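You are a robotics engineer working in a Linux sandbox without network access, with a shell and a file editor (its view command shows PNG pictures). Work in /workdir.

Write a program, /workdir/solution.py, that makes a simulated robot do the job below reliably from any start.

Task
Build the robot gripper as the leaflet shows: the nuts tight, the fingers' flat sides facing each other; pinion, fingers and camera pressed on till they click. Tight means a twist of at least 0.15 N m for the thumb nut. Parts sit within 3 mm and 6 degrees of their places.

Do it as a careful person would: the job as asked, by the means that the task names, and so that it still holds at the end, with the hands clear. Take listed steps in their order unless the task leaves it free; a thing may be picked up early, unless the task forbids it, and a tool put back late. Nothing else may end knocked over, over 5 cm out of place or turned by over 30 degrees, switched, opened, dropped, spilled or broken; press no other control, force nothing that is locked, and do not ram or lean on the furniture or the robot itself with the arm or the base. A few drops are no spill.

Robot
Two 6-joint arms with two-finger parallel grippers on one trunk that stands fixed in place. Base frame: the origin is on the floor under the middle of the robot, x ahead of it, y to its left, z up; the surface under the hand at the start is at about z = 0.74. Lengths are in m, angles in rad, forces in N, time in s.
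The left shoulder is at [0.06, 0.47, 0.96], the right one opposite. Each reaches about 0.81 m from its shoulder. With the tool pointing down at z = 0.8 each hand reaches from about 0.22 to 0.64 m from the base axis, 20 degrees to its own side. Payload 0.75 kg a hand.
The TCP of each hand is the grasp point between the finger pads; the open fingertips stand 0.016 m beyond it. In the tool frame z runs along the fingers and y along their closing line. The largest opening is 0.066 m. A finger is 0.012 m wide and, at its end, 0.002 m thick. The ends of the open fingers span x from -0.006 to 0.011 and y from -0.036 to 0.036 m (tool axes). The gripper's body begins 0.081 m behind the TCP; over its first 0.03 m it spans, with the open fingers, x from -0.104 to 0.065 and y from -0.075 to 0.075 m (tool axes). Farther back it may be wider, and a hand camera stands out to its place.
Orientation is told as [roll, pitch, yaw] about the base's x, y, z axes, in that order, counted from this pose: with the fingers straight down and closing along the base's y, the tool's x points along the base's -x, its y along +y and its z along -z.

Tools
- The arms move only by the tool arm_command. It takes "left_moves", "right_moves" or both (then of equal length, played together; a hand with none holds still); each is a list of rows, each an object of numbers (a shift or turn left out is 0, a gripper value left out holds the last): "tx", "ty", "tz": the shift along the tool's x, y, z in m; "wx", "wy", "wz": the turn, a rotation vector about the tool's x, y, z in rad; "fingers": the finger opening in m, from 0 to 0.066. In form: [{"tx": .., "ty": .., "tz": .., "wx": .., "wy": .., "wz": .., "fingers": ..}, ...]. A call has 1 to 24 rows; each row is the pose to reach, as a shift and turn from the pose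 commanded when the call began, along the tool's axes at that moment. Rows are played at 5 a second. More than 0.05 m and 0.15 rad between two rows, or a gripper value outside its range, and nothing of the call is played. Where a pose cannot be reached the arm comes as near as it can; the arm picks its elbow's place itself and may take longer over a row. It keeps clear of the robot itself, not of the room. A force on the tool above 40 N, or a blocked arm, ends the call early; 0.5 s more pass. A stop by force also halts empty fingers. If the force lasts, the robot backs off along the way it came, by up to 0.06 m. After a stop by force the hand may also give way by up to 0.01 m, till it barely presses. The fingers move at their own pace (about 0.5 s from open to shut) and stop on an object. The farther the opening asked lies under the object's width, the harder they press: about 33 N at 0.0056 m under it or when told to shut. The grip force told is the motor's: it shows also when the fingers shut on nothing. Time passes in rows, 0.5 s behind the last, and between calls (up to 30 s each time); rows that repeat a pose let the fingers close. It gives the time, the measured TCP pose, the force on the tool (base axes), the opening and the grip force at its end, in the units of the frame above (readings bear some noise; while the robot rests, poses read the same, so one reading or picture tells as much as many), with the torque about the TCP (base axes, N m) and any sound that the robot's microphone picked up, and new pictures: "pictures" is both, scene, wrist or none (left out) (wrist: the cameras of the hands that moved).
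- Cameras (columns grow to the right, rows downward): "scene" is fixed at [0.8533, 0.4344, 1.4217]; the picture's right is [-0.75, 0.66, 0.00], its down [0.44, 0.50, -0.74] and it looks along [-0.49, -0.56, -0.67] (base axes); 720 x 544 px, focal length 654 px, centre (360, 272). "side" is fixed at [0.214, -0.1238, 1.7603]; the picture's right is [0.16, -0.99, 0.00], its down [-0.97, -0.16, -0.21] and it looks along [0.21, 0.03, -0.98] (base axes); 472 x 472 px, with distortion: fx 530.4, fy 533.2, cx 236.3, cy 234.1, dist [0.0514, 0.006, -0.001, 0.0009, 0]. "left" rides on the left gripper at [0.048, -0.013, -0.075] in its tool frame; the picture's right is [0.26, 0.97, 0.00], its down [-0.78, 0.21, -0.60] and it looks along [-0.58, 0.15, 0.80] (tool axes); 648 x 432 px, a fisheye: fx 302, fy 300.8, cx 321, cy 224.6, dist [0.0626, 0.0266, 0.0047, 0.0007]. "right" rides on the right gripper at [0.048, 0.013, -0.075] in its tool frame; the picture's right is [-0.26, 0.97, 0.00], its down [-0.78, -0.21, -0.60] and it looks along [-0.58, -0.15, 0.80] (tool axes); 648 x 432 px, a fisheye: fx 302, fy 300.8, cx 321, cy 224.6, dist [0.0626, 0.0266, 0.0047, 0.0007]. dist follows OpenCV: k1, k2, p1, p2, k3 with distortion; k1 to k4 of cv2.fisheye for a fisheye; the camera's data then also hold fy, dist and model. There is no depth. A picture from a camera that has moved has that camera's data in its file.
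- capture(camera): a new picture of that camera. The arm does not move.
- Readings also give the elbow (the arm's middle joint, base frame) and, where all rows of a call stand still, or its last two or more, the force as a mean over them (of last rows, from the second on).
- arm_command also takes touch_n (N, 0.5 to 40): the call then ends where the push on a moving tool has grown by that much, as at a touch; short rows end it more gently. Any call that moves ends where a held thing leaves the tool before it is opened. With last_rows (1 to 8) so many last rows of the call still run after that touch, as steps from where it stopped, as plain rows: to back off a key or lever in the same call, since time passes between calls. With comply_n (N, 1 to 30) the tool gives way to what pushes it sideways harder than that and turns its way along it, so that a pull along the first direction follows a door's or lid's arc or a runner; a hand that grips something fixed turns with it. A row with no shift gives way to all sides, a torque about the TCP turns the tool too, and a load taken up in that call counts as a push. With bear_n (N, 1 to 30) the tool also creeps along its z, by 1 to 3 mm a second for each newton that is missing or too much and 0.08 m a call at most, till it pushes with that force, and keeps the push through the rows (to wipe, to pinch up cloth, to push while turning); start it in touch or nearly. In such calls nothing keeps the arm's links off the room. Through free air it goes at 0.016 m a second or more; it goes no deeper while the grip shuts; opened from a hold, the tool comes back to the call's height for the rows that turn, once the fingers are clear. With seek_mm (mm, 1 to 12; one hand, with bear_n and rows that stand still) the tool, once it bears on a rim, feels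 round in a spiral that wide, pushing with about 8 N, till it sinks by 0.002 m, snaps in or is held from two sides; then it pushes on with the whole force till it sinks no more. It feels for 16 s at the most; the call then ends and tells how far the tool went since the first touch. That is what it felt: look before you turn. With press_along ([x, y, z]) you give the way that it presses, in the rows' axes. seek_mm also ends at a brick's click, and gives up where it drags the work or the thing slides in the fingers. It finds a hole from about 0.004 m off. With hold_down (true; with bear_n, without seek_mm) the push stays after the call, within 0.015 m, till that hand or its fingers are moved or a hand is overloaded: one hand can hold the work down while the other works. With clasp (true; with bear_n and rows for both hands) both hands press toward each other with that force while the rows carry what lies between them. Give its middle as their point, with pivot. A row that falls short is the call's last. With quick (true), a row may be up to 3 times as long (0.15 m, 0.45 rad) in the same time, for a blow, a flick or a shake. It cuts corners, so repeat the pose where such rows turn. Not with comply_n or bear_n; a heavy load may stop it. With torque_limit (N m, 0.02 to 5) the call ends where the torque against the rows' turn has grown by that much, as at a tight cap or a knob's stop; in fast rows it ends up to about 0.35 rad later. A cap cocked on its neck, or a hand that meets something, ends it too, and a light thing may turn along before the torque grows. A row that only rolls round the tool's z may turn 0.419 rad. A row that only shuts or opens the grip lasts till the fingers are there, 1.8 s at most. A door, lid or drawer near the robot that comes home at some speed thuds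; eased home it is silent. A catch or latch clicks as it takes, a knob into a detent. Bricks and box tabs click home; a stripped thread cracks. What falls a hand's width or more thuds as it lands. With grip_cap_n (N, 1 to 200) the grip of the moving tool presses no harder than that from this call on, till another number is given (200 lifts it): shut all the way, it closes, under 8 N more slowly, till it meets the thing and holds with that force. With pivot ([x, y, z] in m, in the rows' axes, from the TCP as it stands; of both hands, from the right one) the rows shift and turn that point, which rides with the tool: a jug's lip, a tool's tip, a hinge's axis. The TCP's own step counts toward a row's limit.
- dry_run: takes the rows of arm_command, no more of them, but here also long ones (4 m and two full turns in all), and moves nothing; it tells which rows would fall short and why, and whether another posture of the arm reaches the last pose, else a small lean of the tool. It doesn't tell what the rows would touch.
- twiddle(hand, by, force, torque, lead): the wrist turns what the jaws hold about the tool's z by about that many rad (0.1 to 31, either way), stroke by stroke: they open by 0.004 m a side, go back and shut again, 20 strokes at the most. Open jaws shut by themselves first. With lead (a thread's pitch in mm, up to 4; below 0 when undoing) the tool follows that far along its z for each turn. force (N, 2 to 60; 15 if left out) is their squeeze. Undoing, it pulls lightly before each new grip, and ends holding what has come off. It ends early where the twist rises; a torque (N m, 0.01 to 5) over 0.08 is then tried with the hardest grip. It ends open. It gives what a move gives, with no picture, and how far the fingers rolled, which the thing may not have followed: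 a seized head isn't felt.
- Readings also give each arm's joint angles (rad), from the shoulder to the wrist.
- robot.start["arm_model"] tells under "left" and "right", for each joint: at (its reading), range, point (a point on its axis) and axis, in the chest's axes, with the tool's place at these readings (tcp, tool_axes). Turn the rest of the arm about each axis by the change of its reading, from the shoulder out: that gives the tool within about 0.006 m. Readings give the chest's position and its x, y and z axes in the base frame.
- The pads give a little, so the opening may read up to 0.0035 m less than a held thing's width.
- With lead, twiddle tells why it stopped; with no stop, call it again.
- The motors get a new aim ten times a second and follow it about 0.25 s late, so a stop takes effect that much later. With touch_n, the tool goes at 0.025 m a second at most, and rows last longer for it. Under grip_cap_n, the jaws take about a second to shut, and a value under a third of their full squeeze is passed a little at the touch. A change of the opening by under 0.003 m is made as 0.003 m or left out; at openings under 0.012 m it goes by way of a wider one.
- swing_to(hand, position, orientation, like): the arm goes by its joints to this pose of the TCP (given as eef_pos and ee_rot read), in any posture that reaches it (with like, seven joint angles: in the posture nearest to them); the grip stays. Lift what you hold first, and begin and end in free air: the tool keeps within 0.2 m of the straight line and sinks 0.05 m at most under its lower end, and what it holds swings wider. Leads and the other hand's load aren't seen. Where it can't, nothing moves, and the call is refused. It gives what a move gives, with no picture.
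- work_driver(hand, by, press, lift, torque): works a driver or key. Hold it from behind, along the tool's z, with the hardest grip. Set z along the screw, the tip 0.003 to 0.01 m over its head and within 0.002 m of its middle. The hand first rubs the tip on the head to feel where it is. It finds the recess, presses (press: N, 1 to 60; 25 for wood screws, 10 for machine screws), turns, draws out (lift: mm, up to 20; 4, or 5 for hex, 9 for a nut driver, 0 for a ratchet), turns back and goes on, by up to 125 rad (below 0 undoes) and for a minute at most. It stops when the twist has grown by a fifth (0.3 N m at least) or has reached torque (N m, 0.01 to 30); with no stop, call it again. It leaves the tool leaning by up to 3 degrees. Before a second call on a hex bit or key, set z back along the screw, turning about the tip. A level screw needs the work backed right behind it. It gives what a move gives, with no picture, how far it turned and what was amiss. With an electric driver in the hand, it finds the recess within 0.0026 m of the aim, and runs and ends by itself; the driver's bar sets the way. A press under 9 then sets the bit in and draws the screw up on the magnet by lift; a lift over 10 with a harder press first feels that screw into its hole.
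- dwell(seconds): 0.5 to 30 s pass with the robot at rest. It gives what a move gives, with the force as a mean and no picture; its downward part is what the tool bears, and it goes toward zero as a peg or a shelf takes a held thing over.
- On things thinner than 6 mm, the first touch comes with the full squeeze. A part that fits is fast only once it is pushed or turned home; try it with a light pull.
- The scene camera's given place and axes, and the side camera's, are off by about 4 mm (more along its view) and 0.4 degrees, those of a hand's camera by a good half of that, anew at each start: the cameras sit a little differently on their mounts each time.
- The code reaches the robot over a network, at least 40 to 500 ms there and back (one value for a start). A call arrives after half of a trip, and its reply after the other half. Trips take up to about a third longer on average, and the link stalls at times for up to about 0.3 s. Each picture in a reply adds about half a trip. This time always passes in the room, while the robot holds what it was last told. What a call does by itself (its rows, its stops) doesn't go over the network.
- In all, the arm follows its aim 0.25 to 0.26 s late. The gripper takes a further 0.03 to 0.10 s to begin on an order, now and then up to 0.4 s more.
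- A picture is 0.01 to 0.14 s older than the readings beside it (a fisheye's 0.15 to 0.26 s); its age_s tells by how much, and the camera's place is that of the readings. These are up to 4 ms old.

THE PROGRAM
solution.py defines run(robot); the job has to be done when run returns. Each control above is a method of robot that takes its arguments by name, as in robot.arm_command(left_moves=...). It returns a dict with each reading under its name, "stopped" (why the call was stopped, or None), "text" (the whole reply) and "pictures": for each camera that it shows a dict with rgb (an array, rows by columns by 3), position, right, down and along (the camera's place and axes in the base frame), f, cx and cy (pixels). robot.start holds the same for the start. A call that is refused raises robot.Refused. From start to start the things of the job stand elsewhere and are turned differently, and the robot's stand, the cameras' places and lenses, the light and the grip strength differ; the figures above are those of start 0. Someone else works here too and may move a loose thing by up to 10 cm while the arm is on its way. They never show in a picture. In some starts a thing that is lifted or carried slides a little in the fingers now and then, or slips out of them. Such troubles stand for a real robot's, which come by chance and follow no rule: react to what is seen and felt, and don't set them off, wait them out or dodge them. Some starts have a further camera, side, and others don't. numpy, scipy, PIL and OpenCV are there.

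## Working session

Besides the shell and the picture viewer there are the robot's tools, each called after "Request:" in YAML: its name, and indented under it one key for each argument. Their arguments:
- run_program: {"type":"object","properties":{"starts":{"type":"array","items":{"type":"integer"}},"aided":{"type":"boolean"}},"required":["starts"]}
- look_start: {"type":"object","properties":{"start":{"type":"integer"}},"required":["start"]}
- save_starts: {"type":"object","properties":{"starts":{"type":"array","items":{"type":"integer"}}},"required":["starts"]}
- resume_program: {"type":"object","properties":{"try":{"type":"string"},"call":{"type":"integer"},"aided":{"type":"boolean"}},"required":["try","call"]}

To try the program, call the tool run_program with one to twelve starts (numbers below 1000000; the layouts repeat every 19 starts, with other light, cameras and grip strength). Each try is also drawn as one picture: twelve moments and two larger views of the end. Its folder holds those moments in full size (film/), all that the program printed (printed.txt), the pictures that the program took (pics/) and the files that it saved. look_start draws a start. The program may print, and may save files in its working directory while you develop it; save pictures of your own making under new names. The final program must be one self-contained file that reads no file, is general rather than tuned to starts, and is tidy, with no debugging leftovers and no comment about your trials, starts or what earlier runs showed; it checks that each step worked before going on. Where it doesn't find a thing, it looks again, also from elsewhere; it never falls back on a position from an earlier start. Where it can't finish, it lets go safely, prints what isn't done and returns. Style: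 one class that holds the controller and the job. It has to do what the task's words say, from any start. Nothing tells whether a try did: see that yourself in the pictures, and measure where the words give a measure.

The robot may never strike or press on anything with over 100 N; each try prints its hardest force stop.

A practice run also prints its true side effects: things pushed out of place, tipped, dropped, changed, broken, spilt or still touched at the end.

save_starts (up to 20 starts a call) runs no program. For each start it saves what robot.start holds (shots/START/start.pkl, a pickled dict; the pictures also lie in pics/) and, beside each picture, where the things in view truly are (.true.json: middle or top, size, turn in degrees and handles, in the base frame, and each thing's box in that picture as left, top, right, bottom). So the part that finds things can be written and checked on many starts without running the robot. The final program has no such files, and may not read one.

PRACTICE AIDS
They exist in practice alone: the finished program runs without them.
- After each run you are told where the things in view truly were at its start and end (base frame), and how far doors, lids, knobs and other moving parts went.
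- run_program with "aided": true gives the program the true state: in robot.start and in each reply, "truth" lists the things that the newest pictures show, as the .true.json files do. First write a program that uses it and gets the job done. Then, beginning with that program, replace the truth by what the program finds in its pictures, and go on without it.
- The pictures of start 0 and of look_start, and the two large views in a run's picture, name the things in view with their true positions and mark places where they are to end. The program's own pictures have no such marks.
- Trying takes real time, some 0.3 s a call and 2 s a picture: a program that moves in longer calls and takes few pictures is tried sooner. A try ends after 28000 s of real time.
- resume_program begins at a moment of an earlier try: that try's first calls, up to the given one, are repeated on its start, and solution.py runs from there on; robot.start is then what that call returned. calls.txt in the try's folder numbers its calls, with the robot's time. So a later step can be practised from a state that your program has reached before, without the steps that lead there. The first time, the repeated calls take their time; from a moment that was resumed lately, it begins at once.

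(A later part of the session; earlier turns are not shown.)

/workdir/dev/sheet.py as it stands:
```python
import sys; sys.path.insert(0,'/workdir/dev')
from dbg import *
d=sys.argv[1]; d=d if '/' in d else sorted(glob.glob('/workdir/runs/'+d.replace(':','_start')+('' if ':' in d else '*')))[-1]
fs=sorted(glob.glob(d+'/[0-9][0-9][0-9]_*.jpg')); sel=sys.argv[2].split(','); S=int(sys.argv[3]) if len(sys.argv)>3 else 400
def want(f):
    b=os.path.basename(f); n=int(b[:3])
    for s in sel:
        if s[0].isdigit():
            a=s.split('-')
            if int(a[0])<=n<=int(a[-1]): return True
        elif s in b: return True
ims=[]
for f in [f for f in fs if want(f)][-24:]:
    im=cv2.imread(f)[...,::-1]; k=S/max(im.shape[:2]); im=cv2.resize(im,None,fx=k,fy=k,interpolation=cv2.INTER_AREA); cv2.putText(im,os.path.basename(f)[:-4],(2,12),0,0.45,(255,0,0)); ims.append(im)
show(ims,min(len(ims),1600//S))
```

```bash
cd /workdir; wc -l src/*.py; cat dev/f.sh; cat dev/build.py
```

```text
   238 src/a_geo.py
   238 src/b_vision.py
   122 src/c_arm.py
   274 src/d_kit.py
   391 src/e_core.py
   260 src/f_find.py
   130 src/g_plan.py
   176 src/h_hand.py
   311 src/i_fit.py
   137 src/j_nut.py
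    79 src/k_job.py
  2356 total
f () 
{ 
    awk -v a=$2 -v b=$3 '{n=substr($1,2)+0; if(n>=a&&n<=b)print}' runs/$1/log.txt
}
"""src/*.py -> one tidy file (default tmp/final.py)"""
import glob,re,sys,ast
out=sys.argv[1] if len(sys.argv)>1 else '/workdir/tmp/final.py'
HEAD='''"""Builds the robot gripper of the leaflet with two arms.

The base serves as a calibration target for the arms and their cameras. The loose parts are found by their colours
and edges, turned over on the mat where no single grip takes them to their place, and fitted under the hand camera.
Every step is checked by sight, sound or twist, and taken again if it did not work.
"""
'''
tops,bodies=[],[]
for f in sorted(glob.glob('/workdir/src/?_*.py')):
    s=re.sub(r'^from \w+ import \*\n+','',open(f).read())
    s=re.sub(r'class Trouble\(Exception\):\n.*\n+','',s)
    m=re.match(r'class \w+(\(\w+\))?:\n+',s)
    (bodies if m else tops).append((s[m.end():] if m else s).rstrip('\n'))
body='\n\n'.join(bodies)
body=re.sub(r'\n\n    def note\(self, \*what\):\n        pass','',body)
body=re.sub(r'\n *self\.note\(.*','',body).replace('Trouble','RuntimeError')
text=HEAD+'\n\n\n'.join(tops)+'\n\n\n# ---------------------------------------------------------------- the controller and the job\n\nclass GripperBuilder:\n    """Moves the arms, keeps track of the parts and works through the leaflet."""\n\n'+body+'\n\n\ndef run(robot):\n    GripperBuilder(robot).run()\n'
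open(out,'w').write(text)
tree=ast.parse(text)
names=[n.id for n in ast.walk(tree) if isinstance(n,ast.Name) and isinstance(n.ctx,ast.Load)]+[n.attr for n in ast.walk(tree) if isinstance(n,ast.Attribute) and isinstance(n.ctx,ast.Load)]
defs=[n.name for n in ast.walk(tree) if isinstance(n,ast.FunctionDef)]
for d in set(defs):
    if d not in names and d not in('__init__',): print('unused def',d)
cls=[n for n in tree.body if isinstance(n,ast.ClassDef)][0]; ms=[n.name for n in cls.body if isinstance(n,ast.FunctionDef)]
for d in set(ms):
    if ms.count(d)>1: print('double',d)
for n in tree.body:
    if isinstance(n,ast.Assign):
        for t in ast.walk(n.targets[0]):
            if isinstance(t,ast.Name) and t.id not in names: print('unused const',t.id)
for fn in ast.walk(tree):
    if isinstance(fn,ast.FunctionDef):
        ld={n.id for n in ast.walk(fn) if isinstance(n,ast.Name) and isinstance(n.ctx,ast.Load)}
        for v in {n.id for n in ast.walk(fn) if isinstance(n,ast.Name) and isinstance(n.ctx,ast.Store)}|{a.arg for a in fn.args.args}:
            if v not in ld and v not in('_','self'): print('unused local',fn.name,v)
for a in {n.attr for n in ast.walk(tree) if isinstance(n,ast.Attribute) and isinstance(n.ctx,ast.Store)}|{k.arg for n in ast.walk(tree) if isinstance(n,ast.Call) and getattr(n.func,'id','')=='Rec' for k in n.keywords}:
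    if a not in names: print('unused attr',a)
L=text.split('\n'); print(len(L),'lines; longest',max(map(len,L)),'over 130:',[i+1 for i,l in enumerate(L) if len(l)>130])
```

```bash
cd /workdir; sed -n 560,610p runs/040_start65/log.txt | cut -c1-260
```

```text
[608 1854]   slider -1 y 2 fill 640/934 sup 0.61 n 233 [0.6 2.2 0.1] [-0.   0.2  0.4] #265
[608 1854] TRY pad 2 [0.5 1. ] aim [0. 0.] z 0.2 [-0.3 -0.7 -0.4] enc 896.8 Fz 5.8 bias [ 1.4  0.4 -0.8] 
[609 1858]   hold sup 0.54 n 86 in 0.83 [-0.1 -0.1 -0.3  0.3  0.1 -0.1] #266
[609 1858]   assembly sup 0.74 n 596 [ 1.1  0.9 -1.5 -0.1  0.2 -0. ] #267
[609 1858]   slider -1 y 2 fill 620/913 sup 0.65 n 256 [0.2 1.6 0.1] [ 0.1 -0.1  0.1] #268
[609 1858] TRY pad 3 [0.3 0.9] aim [0. 0.] z -5.1 [0.3 0.4 0.3] enc 893.2 Fz 3.9 bias [ 1.5  0.4 -0.8] 
[612 1864] SINK left 1.7 F [ 1.9  1.9 12. ] [ 0 23  9 -1 -4 -2] 
[613 1866] PRESS 12 dz -0.0 F [ 2.   0.6 11.3] 
[614 1867] PRESS 22 dz -0.4 F [-3.8 -4.  17.9] 
[615 1869] PRESS 22 dz -0.4 F [-3.4 -2.1 19.1] 
[616 1870]   hold sup 0.60 n 110 in 0.83 [-0.3 -0.1  0.3 -1.1  0.  -0.1] #269
[616 1870]   assembly sup 0.74 n 546 [ 1.2  0.9 -1.6 -0.   0.2 -0.1] #270
[616 1870]   slider -1 y 2 fill 586/815 sup 0.63 n 186 [0.3 2.  0. ] [0.  0.2 0.2] #271
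[616 1870] HOME [-0.2  0.7  2.2] [-0.6  0.1  0.3] F [0.7 0.8 2.3] False
[619 1875]   assembly sup 0.76 n 914 [ 1.9  0.7 -1.1  0.   0.1 -0.1] #272
[619 1875]   slider -1 y 2 fill 1006/1383 sup 0.64 n 307 [0.3 2.2 0.1] [-0.2  0.   0.2] #273
[619 1875]   slider 1 y 2 fill 456/674 sup 0.55 n 349 [0.4 1.4 0. ] [-0.   0.1 -0.6] #274
[619 1875] PLACED pad sup 0.77 n 122 fill 0.83 [0.2 0.5 1.1] [ 0.3  0.9 -0.2] #275
[619 1875] DONE 13 pad cpu 217 mem 238
[619 1875] ck done13 619
[620 1880] inspect pad 0.94 rival 0.67 tilt 90 [ 140. -345.   -1.] #276
[621 1885] inspect pad 0.98 rival 0.85 tilt 90 [ 136. -346.   -1.] #277
[621 1885] open end -0.50 2
[621 1885] MOVE pad right down [15, 54] elbow [np.float64(0.52), np.float64(1.26)] w 12 [ 0.  0. 11.]
[622 1894] hover 0.25 [ 0.1 -1.7 -0.4  1.9 -0.2  0.2] #278
[622 1894] TROUBLE the pad is not where it was seen
[625 1898] anchor right True [ 0  9  9  0 -9  0]
[625 1898] TROUBLE the right arm was stopped: stopped in row 5 (right hand): the force on the tool passed its limit at 40 N (the readings are from after the stop); the commanded pose is now the measured one
[628 1902] anchor right True [ 0 -6 -2  1  4 -1]
[628 1902] TROUBLE the right arm was stopped: stopped in row 4 (right hand): the force on the tool passed its limit at 40 N (the readings are from after the stop); the commanded pose is now the measured one
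[631 1906] anchor right True [  0  -1 -13   3   9   0]
[631 1906] TROUBLE the right arm was stopped: stopped in row 4 (right hand): the force on the tool passed its limit at 40 N (the readings are from after the stop); the commanded pose is now the measured one
[634 1910] anchor right True [ 0 10 -8  0  7  0]
[634 1910] TROUBLE the right arm was stopped: stopped in row 3 (right hand): the force on the tool passed its limit at 40 N (the readings are from after the stop); the commanded pose is now the measured one
[637 1913] anchor right True [ 0 -7 -8 -1 -7 -1]
[637 1913] TROUBLE the right arm was stopped: stopped in row 3 (right hand): the force on the tool passed its limit at 40 N (the readings are from after the stop); the commanded pose is now the measured one
[640 1916] anchor right True [-1 10 -5  0  2  0]
[640 1916] TROUBLE the right arm was stopped: stopped in row 4 (right hand): the force on the tool passed its limit at 40 N (the readings are from after the stop); the commanded pose is now the measured one
[643 1921] anchor right True [ 1 14 -3  0  0  1]
[643 1921] TROUBLE the right arm was stopped: stopped in row 3 (right hand): the force on the tool passed its limit at 40 N (the readings are from after the stop); the commanded pose is now the measured one
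[646 1924] anchor right True [  0 -14   2   0   3  -1]
[646 1924] TROUBLE the right arm was stopped: stopped in row 3 (right hand): the force on the tool passed its limit at 40 N (the readings are from after the stop); the commanded pose is now the measured one
```

```bash
cd /workdir; cat src/e_core.py
```

```text
from d_kit import *


class Trouble(Exception):
    """A step did not work out and has to be taken again."""


class Core:

    def __init__(self, robot):
        self.robot = robot
        self.kit = make_kit()
        self.base_shape, self.base_red = base_shape()
        self.fixtures = fixture_shapes()
        self.base = None
        self.parts = []
        self.sounds, self.trouble = '', None
        self.decoys = []
        self.rng = np.random.default_rng(0)
        self.steps = steps_of_leaflet()
        start, self.arms = robot.start, []
        for name, side in (('right', -1), ('left', 1)):
            read = read_pose(start, name)
            self.arms.append(Rec(
                name=name, side=side, aim=read, anchored=False, zero=np.zeros(6), load=None, parked=False, gain=np.ones(3, np.float32),
                shoulder=np.add(start['chest position'], start['arm_model'][name]['point'][1]),
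                mount=inverse(read) @ place_of(start['pictures'][name]), lens=lens_of(start['pictures'][name]),
                picture_size=np.shape(start['pictures'][name]['rgb'])[:2]))
        self.take_readings(start)

    # ------------------------------------------------------------ moving

    def take_readings(self, reply):
        self.reply = reply
        for arm in self.arms:
            arm.read = read_pose(reply, arm.name)
            arm.q = backward(arm.shoulder, arm.read) + arm.zero
            arm.tool = forward(arm.shoulder, arm.q)
            arm.opening = reply[arm.name + '_opening']
            arm.force = np.array(reply[arm.name + '_ft_force'])

    def anchor(self, arm):
        """Tell the arm to rest where it is; after that its commanded pose is known exactly."""
        aim = forward(arm.shoulder, arm.q - arm.zero + leads(arm, arm.q)[0])
        angles = Rotation.from_matrix(aim[:3, :3] @ DOWN.T).as_euler('xyz')
        try:
            self.take_readings(self.robot.swing_to(hand=arm.name, position=aim[:3, 3].tolist(), orientation=angles.tolist(),
                                                   like=self.reply[arm.name + '_joint angles']))
            arm.anchored = not self.reply['stopped']
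        except self.robot.Refused:
            arm.anchored = False
        arm.aim = aim if arm.anchored else arm.read
        self.note('anchor', arm)

    def lag(self, arm):
        """How far each joint's command lies ahead of the joint."""
        return backward(arm.shoulder, arm.aim) + arm.zero - arm.q

    def send(self, arm, aims, fingers=None, **options):
        """Command these joint angles, one a row; gives the reason if the robot stopped short."""
        aims = np.array(aims) - arm.zero
        aims[:, 2] = np.maximum(aims[:, 2], 0.15)
        poses = [arm.aim]
        for M in forward(arm.shoulder, aims):
            last, step = poses[-1], twist_of(inverse(poses[-1]) @ M)
            n = int(max(np.linalg.norm(step[:3]) / 0.048, np.linalg.norm(step[3:]) / 0.145)) + 1
            poses += [last @ twist(step * i / n) for i in range(1, n)] + [M]
        del poses[0]
        while poses:
            back = inverse(arm.aim)
            chunk = list(itertools.takewhile(lambda M: angle_of(back @ M) < 3, poses[:24]))
            del poses[:len(chunk)]
            rows = [dict(zip(('tx', 'ty', 'tz', 'wx', 'wy', 'wz'), map(float, twist_of(back @ M)))) for M in chunk]
            if fingers is not None:
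                rows[0]['fingers'] = float(np.clip(fingers, 0, WIDEST))
            wanted = {key: value for key, value in options.items() if not poses or key != 'pictures'}
            self.take_readings(self.robot.arm_command(**{arm.name + '_moves': rows}, **wanted))
            self.sounds += self.reply['text']
            arm.aim = chunk[-1]
            stopped = self.reply['stopped'] or ('a row fell short' if 'short by' in self.reply['text'] else None)
            if stopped:
                self.anchor(arm)
            if arm.load and arm.opening < 0.3 * arm.load.width:
                self.lose_load(arm)
            if stopped:
                return stopped
        return None

    def lose_load(self, arm):
        name, arm.load = arm.load.kind.name, None
        raise Trouble(f'the {name} slipped out of the fingers')

    def drive(self, arm, aims, **options):
        """Command joint angles on a move that should run to its end."""
        stopped = self.send(arm, aims, **options)
        if stopped:
            raise Trouble(f'the {arm.name} arm was stopped: {stopped}')

    def aims_along(self, arm, path, rest=0):
        """The commands that take the joints through a path, leading each by what friction and sag hold it back."""
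        q, (sag, friction), aims = arm.q, leads(arm, arm.q), []
        drag = np.clip(self.lag(arm) - sag, -friction, friction)
        for goal in path:
            sag, friction = leads(arm, goal)
            drag = drag + (friction * np.sign(goal - q) - drag) * np.minimum(1, np.abs(goal - q) / 0.002)
            aims.append(goal + sag + drag)
            q = goal
        return aims + aims[-1:] * rest

    def follow(self, arm, path, rest=0, **options):
        self.drive(arm, self.aims_along(arm, path, rest), **options)

    def relax(self, arm, **options):
        """Take all push off the hand."""
        self.drive(arm, [arm.q + leads(arm, arm.q)[0]] * 2, **options)

    def straight(self, arm, start, goal, pace):
        """Joint angles along a straight line of the tool, at most pace metres apart."""
        way, spin = goal[:3, 3] - start[:3, 3], turn_vector(goal[:3, :3] @ start[:3, :3].T)
        n = max(2, int(max(np.linalg.norm(way), np.linalg.norm(spin) * 0.2) / pace) + 1)
        poses = [pose(turn(spin * s) @ start[:3, :3], start[:3, 3] + way * s) for s in np.arange(1, n + 1) / n]
        return list(backward(arm.shoulder, np.array(poses)))

    def glide(self, arm, goal, pace=0.008, **options):
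        self.follow(arm, self.straight(arm, arm.tool, goal, pace), **options)

    def work_fingers(self, arm, opening, **options):
        """Open or shut the fingers while the arm stays as it is commanded."""
        self.drive(arm, [arm.q + self.lag(arm)], fingers=opening, **options)

    def raised(self, arm, tool, height):
        """A tool pose lifted by a height, and drawn in as far as the arm's reach asks."""
        wrist = tool[:3, 3] - HAND * tool[:3, 2] - arm.shoulder
        reach = max(np.linalg.norm(wrist), 0.598)
        out = min(np.hypot(*wrist[:2]), np.sqrt(reach ** 2 - (wrist[2] + height) ** 2))
        return shift(np.r_[unit(wrist[:2]) * out - wrist[:2], height]) @ tool

    def sweep(self, arm, a, b):
        """Joint angles on a gently starting and ending move between two postures."""
        share = np.linspace(0, 1, 41)
        poses = forward(arm.shoulder, a + (b - a) * share[:, None])
        steps = [max(np.linalg.norm(B[:3, 3] - A[:3, 3]) / 0.04, angle_of(A[:3, :3].T @ B[:3, :3]) / 0.135)
                 for A, B in zip(poses, poses[1:])]
        length = np.r_[0, np.cumsum(steps) + 1e-9 * np.arange(1, 41)]
        n = int(length[-1]) + 3
        paces = np.minimum(1, 0.4 * np.minimum(np.arange(1, n + 1), np.arange(n, 0, -1)))
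        return [a + (b - a) * s for s in np.interp(np.cumsum(paces) / paces.sum() * length[-1], length, share)]

    def travel(self, arm, goal, fingers=None, rest=0, **options):
        """Bring the tool to a pose by the lowest way that clears everything."""
        if not arm.parked:
            self.make_room(arm)
        if not arm.anchored:
            self.anchor(arm)
        things, opening = self.obstacles(), arm.opening if fingers is None else fingers
        ends = [self.clearance(arm, M, opening, things) for M in (arm.tool, goal)]
        for height in (0, 0.015, 0.03, 0.05, 0.07, 0.1, 0.13, 0.17):
            level = min(arm.tool[2, 3], goal[2, 3]) + height
            above = [self.raised(arm, M, max(level - M[2, 3], min(height, 0.03) * (gap < 0.012)))
                     for M, gap in zip((arm.tool, goal), ends)]
            middle = self.sweep(arm, *backward(arm.shoulder, np.array(above)))
            checked = np.vstack([middle, (np.array(middle[1:]) + middle[:-1]) / 2])
            if all(self.clearance(arm, M, opening, things) > 0.011 for M in forward(arm.shoulder, checked)):
                break
        rise, sink = [self.straight(arm, A, B, 0.02) if abs(A[2, 3] - B[2, 3]) > MM else []
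                      for A, B in ((arm.tool, above[0]), (above[1], goal))]
        self.follow(arm, rise + middle + sink, rest, fingers=fingers, **options)

    def make_room(self, arm):
        """Park the other arm at its own side."""
        for other in self.arms:
            if other is not arm and not other.parked:
                self.park(other)

    def park(self, arm):
        arm.parked = True
        self.travel(arm, pose(DOWN, arm.shoulder + (0.26, -0.04 * arm.side, 0.02)))

    def use(self, arm):
        self.make_room(arm)
        arm.parked = False
        return arm

    # ------------------------------------------------------------ what is in the way

    def obstacles(self, without=None):
        things = [(part.kind.shape, part.pose) for part in self.parts if part is not without]
        fixed = (self.base_shape, self.fixtures.rails, self.fixtures.socket, self.fixtures.pegs)
        return things + [(shape, self.base) for shape in fixed if self.base is not None]

    def floor_under(self, points):
        """The height of the mat, or beside it of the table, under points."""
        if self.base is None:
            return np.full(np.shape(points)[:-1], MAT_TOP)
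        local = (np.asarray(points)[..., :2] - self.base[:2, 3]) @ self.base[:2, :2]
        on_mat = ((local > MAT_LOW) & (local < MAT_HIGH)).all(-1)
        return self.base[2, 3] - MAT_THICKNESS * ~on_mat

    def room_above_table(self, shape, M):
        """How far a shape stays from the table and the mat, from the robot's own bench and from the leaflet."""
        points = move(M, shape.corners)
        bench = (points - self.arms[0].shoulder - BENCH_EDGE)[:, ::2].max(1).min()
        if self.base is None:
            return min(bench, points[:, 2].min() - MAT_TOP)
        M = inverse(self.base) @ M
        points = move(M, shape.corners)
        if points[:, 2].min() < 0.02 and ((points[:, :2] < MAT_LOW) | (points[:, :2] > MAT_HIGH)).any():
            points = np.vstack([points, move(M, shape.points)])
        beside = np.maximum(MAT_LOW - points[:, :2], points[:, :2] - MAT_HIGH).max(1)
        ground = np.clip(beside, points[:, 2], points[:, 2] + MAT_THICKNESS)
        return min(bench, ground.min(), before_leaflet(points).min())

    def clearance(self, arm, tool, opening, things, loaded=True, dip=0):
        """The least distance of the hand, and of what it holds, from the table and from these things."""
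        bodies = [(JAW, tool @ N) for N in jaw_poses(opening)] + [(PALM, tool)]
        if loaded and arm.load:
            bodies.append((arm.load.kind.shape, tool @ arm.load.hold))
        least = min(0.02, *(self.room_above_table(shape, M) + dip for shape, M in bodies))
        spheres = np.array([[*move(B, b.middle), b.radius] for b, B in things]).reshape(-1, 4)
        for a, A in bodies:
            middles = (spheres[:, :3] - A[:3, 3]) @ A[:3, :3]
            apart = np.linalg.norm(middles - np.clip(middles, a.low, a.high), axis=1) - spheres[:, 3]
            for k in np.flatnonzero(apart < least):
                least = min(least, distance_between(a, A, *things[k], max(least, MM)))
        return least

    # ------------------------------------------------------------ looking

    def hand_view(self, arm, picture=None):
        """The hand camera's picture, with its true place, its colours balanced and the fingers masked."""
        view = make_view(picture or self.reply['pictures'][arm.name])
        view.arm, view.read, view.opening = arm, arm.read, arm.opening
        self.settle_view(view)
        self.balance(view, arm.gain)
        arm.gain = view.gain
        return view

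    def settle_view(self, view):
        arm = view.arm
        view.tool = forward(arm.shoulder, backward(arm.shoulder, view.read) + arm.zero)
        view.camera = view.tool @ arm.mount
        view.covers = [(JAW, inverse(arm.mount) @ N, 0.7 * MM) for N in jaw_poses(view.opening)]

    def balance(self, view, fallback):
        """Scale the colours so that the mat has its usual one."""
        view.gain = fallback
        if self.base is not None:
            grid = np.stack([*np.meshgrid(*np.linspace(MAT_LOW, MAT_HIGH, 50).T), np.zeros((50, 50))], -1)
            rgb, free = self.pixels_at(view, move(self.base, grid))
            rgb = rgb[free & (rgb.min(-1) > 50) & (rgb[..., 2] > 1.03 * rgb[..., 0]) & (rgb[..., 2] < 2 * rgb[..., 0])]
            if len(rgb) > 30:
                view.gain = MAT_COLOUR / np.median(rgb, axis=0)

    def pixels_at(self, view, grid):
        """The picture's colours at a grid of points, and which of them are in sight."""
        points = move(inverse(view.camera), grid)
        px, free = in_picture(view, points)
        for shape, N, margin in view.covers:
            back = inverse(N)
            free[free] = ~blocked(shape, back[:3, 3], move(back, points[free]), -2 * margin)
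        return sample(view.image, px), free

    def look_from(self, arm, tool, **options):
        self.travel(self.use(arm), tool, rest=1, pictures='wrist', **options)
        return self.hand_view(arm)

    def look_again(self, arm):
        self.work_fingers(arm, None, pictures='wrist')
        return self.hand_view(arm)

    def viewpoints(self, arm, target, distance, ray, leans=(0, 0.2, 0.4, 0.6), sways=(0,)):
        """Reachable tool poses whose camera sees a target along a ray of the tool's axes, with their costs."""
        out = unit((target - arm.shoulder) * (1, 1, 0))
        poses, costs = [], []
        for lean, sway, yaw in itertools.product(leans, sways, np.arange(24) * np.pi / 12):
            R = turn(np.cross(out, UP) * lean + out * sway) @ rot_z(yaw) @ DOWN
            poses.append(pose(R, target - R @ (unit(ray) * distance + arm.mount[:3, 3])))
            costs.append(lean ** 2 + sway ** 2 + 4 * max(0, (R @ unit(ray))[2] + 0.75))
        q = backward(arm.shoulder, np.array(poses))
        costs = costs + strain(arm, q) + 0.1 * np.abs(q - arm.q)[:, 5]
        return [(costs[i], poses[i]) for i in np.argsort(costs) if np.isfinite(costs[i])]

    def is_roomy(self, arm, tool, gap=0.015):
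        return self.clearance(arm, tool, WIDEST, self.obstacles()) > gap

    # ------------------------------------------------------------ the base and the arms' true geometry

    def red_spots(self, view):
        """Places on the table, largest first, where a picture shows enough red to be the base."""
        xs, ys = np.arange(0.2, 0.66, 0.002), np.arange(-0.45, 0.45, 0.002)
        grid = np.stack([*np.meshgrid(xs, ys), np.full((len(ys), len(xs)), MAT_TOP + 0.008)], -1)
        rgb, free = self.pixels_at(view, grid)
        mask = cv2.morphologyEx(((likeness(rgb, 'red') > 0.5) & free).astype(np.uint8), cv2.MORPH_OPEN, np.ones((3, 3)))
        count, _, stats, middles = cv2.connectedComponentsWithStats(mask)
        spots = [(stats[i, 4], np.array([xs[0] + 0.002 * middles[i, 0], ys[0] + 0.002 * middles[i, 1], MAT_TOP]))
                 for i in range(1, count) if stats[i, 4] > 700]
        return [spot for _, spot in sorted(spots, key=lambda item: -item[0])]

    def base_candidates(self):
        """Where the base may be: by the fixed cameras first, then by the hands' from several places."""
        for arm in self.arms:
            self.park(arm)
        for camera in ('scene', 'side'):
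            if camera in self.robot.start['pictures']:
                yield from self.red_spots(make_view(self.robot.capture(camera=camera)['pictures'][camera]))[:2]
        for arm, y in itertools.product(self.arms, (0.1, 0.25)):
            yield from self.red_spots(self.look_from(arm, pose(DOWN, (0.42, y * arm.side, 0.95))))[:2]

    def sight_base(self, view, guess, slack):
        """The base's pose as one picture shows it, searched within some slack of a guess."""
        starts = [guess]
        if slack:
            half = 1.15 * self.base_red.radius
            patch = make_patch(view, view.camera, move(guess, self.base_red.middle), half + slack, int(80 * (1 + slack / half)))
            turns = [guess @ pose(rot_z(a)) for a in np.linspace(-7, 7, 13) * slack]
            starts = [shift(way) @ M for _, M, way in match_outlines(patch, 'red', self.base_red, turns, 80)[:2]]
        sights, spread, fits = [(view, view.camera)], np.repeat([0.003 + slack / 3, 0.01 + slack * 2], 3), []
        for M in starts:
            if slack:
                M = fit([(self.base_red, np.eye(4))], M, sights, spread, (10, 8, 6, 6, 4, 3), 'red').pose
            fits.append(fit([(self.base_shape, np.eye(4))], M, sights, spread, (3, 2, 2, 1.5, 1, 1)))
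        return max(fits, key=lambda found: found.support)

    def calibrate(self):
        """Find the base, and from views of it the zeros of both arms' joints and the places of their cameras."""
        sightings = []
        for spot in self.base_candidates():
            self.base = shift(spot)
            arms = sorted(self.arms, key=lambda arm: np.linalg.norm(arm.shoulder - spot))
            if all(self.calibrate_arm(arm, sightings) for arm in arms):
                return
            self.base, sightings = None, []
        raise Trouble('the base was not found')

    def calibrate_arm(self, arm, sightings):
        views, taken = [], []
        for attempt in range(11):
            first = not any(s.arm is arm for s in sightings)
            target = move(self.base, (-0.008, 0, 0.015))
            choices = self.viewpoints(arm, target, 0.26 if first else 0.21, (-0.2, 0, 1), sways=(0, -0.35, 0.35))
            for i, (cost, M) in enumerate(choices):
                novelty = min([np.abs(backward(arm.shoulder, M) - q)[3:] @ (1, 1, 0.6) for q in taken], default=0)
                choices[i] = (cost - 2 * min(novelty, 1.0), M)
            tool = next(M for _, M in sorted(choices, key=lambda item: item[0])
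                        if self.is_roomy(arm, M, 0.019) and M[2, 3] > MAT_TOP + 0.11)
            views.append(self.look_from(arm, tool, fingers=WIDEST))
            taken.append(arm.q)
            if attempt in (0, 2, 5):
                arm.by_fingers = fit_mount(views, inverse(arm.read) @ place_of(self.reply['pictures'][arm.name]))
                arm.mount = arm.by_fingers.pose
                self.settle_view(views[-1])
            found = self.sight_base(views[-1], self.base, 0.06 if first else 0.015)
            self.note('base', views[-1], found)
            if found.support > 0.35 and found.count > 400:
                sightings.append(Rec(arm=arm, q=arm.q - arm.zero, base=inverse(views[-1].camera) @ found.pose))
                self.solve_geometry(sightings)
            elif attempt >= 2 and first:
                return False
            if sum(s.arm is arm for s in sightings) >= 7:
                break
        return True

    def solve_geometry(self, sightings):
        arms = [arm for arm in self.arms if any(s.arm is arm for s in sightings)]
        origin = self.base[:2, 3].copy()

        def unpack(x):
            base = pose(rot_z(x[3]), np.r_[origin + x[:2], MAT_TOP + x[2]])
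            return base, [(arm, x[4 + 12 * k:10 + 12 * k], x[10 + 12 * k:16 + 12 * k]) for k, arm in enumerate(arms)]

        def misfit(x):
            base, unknowns = unpack(x)
            errors = [x[:4] / (0.02, 0.02, 0.001, 0.05)]
            for arm, zero, mount in unknowns:
                own = [s for s in sightings if s.arm is arm]
                D = inverse(base) @ forward(arm.shoulder, np.array([s.q for s in own]) + zero) @ (
                    arm.by_fingers.pose @ twist(mount)) @ np.array([s.base for s in own])
                errors += [D[:, :3, 3].ravel() / 0.0004, Rotation.from_matrix(D[:, :3, :3]).as_rotvec().ravel() / 0.002,
                           zero / (0.02, 0.01, 0.01, 0.05, 0.05, 0.05), np.linalg.cholesky(arm.by_fingers.known).T @ mount]
            return np.concatenate(errors)

        x = np.concatenate([np.zeros(4)] + [np.r_[arm.zero, np.zeros(6)] for arm in arms])
        x = least_squares(misfit, least_squares(misfit, x, x_scale=0.01).x, loss='soft_l1', f_scale=2, x_scale=0.01).x
        self.base, unknowns = unpack(x)
        for arm, zero, mount in unknowns:
            arm.zero, arm.mount = zero, arm.by_fingers.pose @ twist(mount)
        self.take_readings(self.reply)
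        self.note('geometry', x, misfit(x))

    def note(self, *what):
        pass
```

```bash
cd /workdir; cat src/c_arm.py src/k_job.py
```

```text
from b_vision import *


# ---------------------------------------------------------------- the arm

UPPER_ARM, FOREARM, HAND = 0.30594, 0.3, 0.1998
FLANGE = np.array([[0, 0, 1], [0, 1, 0], [-1, 0, 0]], float)
DOWN = np.diag([-1.0, 1.0, -1.0])
WIDEST = 0.066
BENCH_EDGE = np.array([0.135, 0, -0.09])
PADS = np.array([2.5, 0, 12]) * MM
ARM_SAG, HAND_SAG = np.array([[0, 0.04, 0.032, 0, 0, 0], [0, 0.002, 0, 0.008, 0.0065, 0]])
FRICTION, LOAD_FRICTION = np.array([[0.0024, 0, 0.007, 0.003, 0.0033, 0.0027], [0, 0.029, 0, 0, 0, 0]])
STIFFNESS = np.array([50, 265, 227, 78, 40, 10.0])


def spins(axis, angles):
    """Rotation matrices about a coordinate axis for an array of angles."""
    i, j = (axis + 1) % 3, (axis + 2) % 3
    R = np.zeros(np.shape(angles) + (3, 3))
    R[..., axis, axis] = 1
    R[..., i, i] = R[..., j, j] = np.cos(angles)
    R[..., j, i] = np.sin(angles)
    R[..., i, j] = -R[..., j, i]
    return R


def forward(shoulder, q):
    """Tool poses for joint angles (..., 6)."""
    upper = spins(2, q[..., 0]) @ spins(1, q[..., 1])
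    fore = upper @ spins(1, q[..., 2])
    hand = fore @ spins(0, q[..., 3]) @ spins(1, q[..., 4]) @ spins(0, q[..., 5])
    M = np.zeros(q.shape[:-1] + (4, 4))
    M[..., :3, :3] = hand @ FLANGE
    M[..., :3, 3] = shoulder + UPPER_ARM * upper[..., 0] + FOREARM * fore[..., 0] + HAND * hand[..., 0]
    M[..., 3, 3] = 1
    return M


def backward(shoulder, M):
    """Joint angles for tool poses (..., 4, 4); beyond its reach the arm comes out straight."""
    w = M[..., :3, 3] - HAND * M[..., :3, 2] - shoulder
    d = np.linalg.norm(w, axis=-1)
    waist = np.arctan2(w[..., 1], w[..., 0])
    elbow = np.arccos(np.clip((d * d - UPPER_ARM ** 2 - FOREARM ** 2) / (2 * UPPER_ARM * FOREARM), -1, 1))
    lift = -np.arcsin(w[..., 2] / d) - np.arctan2(FOREARM * np.sin(elbow), UPPER_ARM + FOREARM * np.cos(elbow))
    W = spins(1, -lift - elbow) @ spins(2, -waist) @ M[..., :3, :3] @ FLANGE.T
    return np.stack([waist, lift, elbow, np.arctan2(W[..., 1, 0], -W[..., 2, 0]),
                     np.arccos(np.clip(W[..., 0, 0], -1, 1)), np.arctan2(W[..., 0, 1], W[..., 0, 2])], -1)


def jacobian(shoulder, q, point):
    """Shift of a point that rides with the tool, and the tool's turn, per radian of each joint."""
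    M = forward(shoulder, q + np.vstack([np.zeros(6), 1e-6 * np.eye(6)]))
    D = (M[1:] @ inverse(M[0]) - np.eye(4)) * 1e6
    return np.vstack([(D @ np.r_[point, 1])[:, :3].T, D[:, 2, 1], D[:, 0, 2], D[:, 1, 0]])


def leads(arm, q):
    """How far the commands have to lead the joints in a posture: against the arm's weight, and against friction."""
    J = jacobian(arm.shoulder, q, move(forward(arm.shoulder, q), (0, 0, -HAND)))
    hand = np.cross(J[3:].T, forward(arm.shoulder, q)[:3, 2])[:, 2]
    return ARM_SAG * J[2] + HAND_SAG * hand, FRICTION + LOAD_FRICTION * np.abs(J[2] + 0.1 * hand)


def strain(arm, q):
    """A cost of postures that grows toward the arm's limits and is infinite beyond them."""
    elbow, bend, rolls = q[..., 2], q[..., 4], np.abs(q - arm.zero)[..., [3, 5]]
    allowed = ((elbow > 0.3) & (elbow < 2.6) & (bend > 0.2) & (bend < 2.0) & (rolls[..., 0] < 2.0)
               & (rolls[..., 1] < 2.92) & (np.abs(q[..., 0]) < 1.6) & (q[..., 1] - arm.zero[1] < -0.17))
    cost = sum(np.maximum(0, excess) ** 2 for excess in (
        (0.7 - elbow) * 2.5, (0.55 - elbow) * 7, (0.6 - bend) * 2.5, rolls[..., 1] - 2.5))
    return np.where(allowed, cost, np.inf)


def read_pose(reply, name):
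    return pose(Rotation.from_euler('xyz', reply[name + '_ee_rot']).as_matrix() @ DOWN, reply[name + '_eef_pos'])


JAW = make_shape([(outline(-21, 20, 5.4, 24, -38), outline(-1.7, 7.8, 0, 2, 16.3)),
                  (outline(-26, 28, 6.6, 27, -47), outline(-21, 21.5, 5.4, 26, -38)),
                  (outline(-29, 26, 7.5, 28, -60), outline(-26, 28, 6.6, 27, -47)),
                  block(-30, 20, 7.5, 28, -81, -60)], step=2)
PALM = make_shape([block(-32, 32, -75, 75, -130, -81), block(30, 65, -35, 35, -130, -78),
                   (outline(-112, -30, -26, 26, -130), outline(-104, -30, -26, 26, -92)),
                   block(-28, 28, -30, 30, -225, -130)], step=8)
JAW_EDGES = (np.array([[(-2.05, 0.11, 16.6), (-23.08, 5.89, -42.53)], [(-1.23, -0.04, 17.3), (5.06, 0.12, 17.64)],
                       [(7.77, 2.14, 18.47), (16.78, 19.98, -24.94)], [(2.03, 2.06, -0.98), (8.7, 5.53, -35.36)],
                       [(8.68, 6.01, -40.6), (14.56, 7.1, -47.03)], [(-5.43, 7.29, -54.61), (12.2, 7.73, -54.46)],
                       [(0.2, 2.4, -4.48), (-15.78, 6.73, -49.56)]]) + (0.15, 0, -1.15)) * MM


def jaw_poses(opening):
    return [pose(np.diag([1.0, s, 1.0]), [0, s * opening / 2, 0]) for s in (1, -1)]


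def fit_mount(views, told):
    """The hand camera's pose in the tool's axes, from the edges of the open fingers in its pictures."""
    along = np.linspace(0, 1, 14)[:, None, None]
    line = (JAW_EDGES[:, 0] * (1 - along) + JAW_EDGES[:, 1] * along).transpose(1, 0, 2).reshape(-1, 3)
    way = np.repeat(unit(JAW_EDGES[:, 1] - JAW_EDGES[:, 0]), 14, 0)
    points = np.vstack([move(N, line) for N in jaw_poses(WIDEST)])
    tangents = np.vstack([way @ N[:3, :3].T for N in jaw_poses(WIDEST)])
    edge, prior = np.arange(len(points)) // 14, np.diag(1 / np.repeat([0.003, 0.003], 3) ** 2)
    best = None
    for guess in itertools.product((0, 0.004, -0.004), repeat=3):
        x = np.r_[guess, 0, 0, 0]
        for sigma in (10, 7, 5, 4, 3, 2, 1.5, 1, 1):
            back = inverse(told @ twist(x))
            P, known, pull, support = move(back, points), prior.copy(), -prior @ x, 0
            for view in views:
                px, normal, gain = edge_lines(view, P, tangents @ back[:3, :3].T)
                offset, weight = edge_offsets(view, px, normal, edge, sigma)
                weight = (weight ** (4 if sigma > 3 else 1)) * in_picture(view, P)[1] / (1 + (offset / (0.6 * sigma)) ** 2)
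                J = -np.hstack([gain, np.cross(P, gain)])
                known += J.T @ (J * weight[:, None]) / len(views)
                pull += J.T @ (weight * offset) / len(views)
                support += weight.mean() / len(views)
            x = x + np.linalg.solve(known, pull)
        if best is None or support > best.support:
            best = Rec(pose=told @ twist(x), known=known, support=support)
    return best
from j_nut import *


class Job(Nuts):

    # ------------------------------------------------------------ the job

    def recover(self):
        """Get the hands clear and empty after a step went wrong."""
        for arm in self.arms:
            job = arm.load and arm.load.job
            if job and (job.caught or self.has_clicked(job)):
                self.leave(arm, job)
            elif arm.load and np.linalg.norm((arm.tool @ arm.load.hold - arm.load.part.pose)[:3, 3]) < 0.008:
                self.let_go(arm, 0.004)
            elif arm.load:
                arm.load.job = None
                self.glide(arm, self.raised(arm, arm.tool, 0.035))
                self.stow(arm)
            elif not arm.parked:
                self.work_fingers(arm, min(WIDEST, arm.opening + 0.012))
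                self.glide(arm, self.raised(arm, arm.tool @ shift((0, 0, -0.025)), 0.01))

    def persist(self, action, *arguments):
        """Try something till it works, with the hands cleared after each failure."""
        for attempt in range(10):
            try:
                if attempt:
                    self.recover()
                action(*arguments)
                return True
            except (Trouble, self.robot.Refused, ValueError, IndexError, StopIteration, cv2.error) as trouble:
                self.note('trouble', trouble)
                self.trouble = trouble
        return False

    def take_step(self, step):
        if not step.part:
            self.bring_forward()
            self.fit_part(step)
        if step.name == 'nut':
            self.tighten(step)
        for slider in (-1, 1):
            self.align_slider(slider, WORKING_PLAY)
        step.done = True

    def review(self):
        """Look once more at the parts that could still have come off or slid, and put them right."""
        for step in self.steps:
            if step.name in ('pad', 'finger') and step.done:
                self.confirm(step, [])
                self.align_slider(step.slider, FINAL_PLAY)

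    def build(self):
        while not all(step.done for step in self.steps):
            step = next(step for step in self.steps if not step.done)
            if not self.persist(self.take_step, step):
                return False
            self.note('done', step)
            if all(step.done for step in self.steps) and not self.persist(self.review):
                return False
        return True

    def withdraw(self):
        for arm in self.arms:
            if not arm.parked or arm.load:
                self.park(arm)

    def run(self):
        built = self.persist(self.calibrate) and self.persist(self.survey)
        self.note('ready')
        self.finish(built and self.build())

    def finish(self, built):
        if not built:
            left = ', '.join(step.name for step in self.steps if not step.done) or 'the last check'
            print(f'Not done: {left} ({self.trouble}).')
            self.persist(self.recover)
        self.persist(self.withdraw)
```

```bash
cd /workdir; python dev/sheet.py 040:65 275-278 640; grep -n "" runs/040_start65/calls.txt | sed -n 618,634p | cut -c1-420
```

```text
618:618 1873.8 s arm_command
619:619 1875.4 s arm_command
620:620 1880.4 s arm_command
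621:621 1885.2 s arm_command
622:622 1894.1 s arm_command
623:623 1895.6 s arm_command
624:624 1897.5 s arm_command
625:625 1898.5 s swing_to
626:626 1899.8 s arm_command
627:627 1901.3 s arm_command
628:628 1902.3 s swing_to
629:629 1903.6 s arm_command
630:630 1905.0 s arm_command
631:631 1906.0 s swing_to
632:632 1907.1 s arm_command
633:633 1908.4 s arm_command
634:634 1909.5 s swing_to
```

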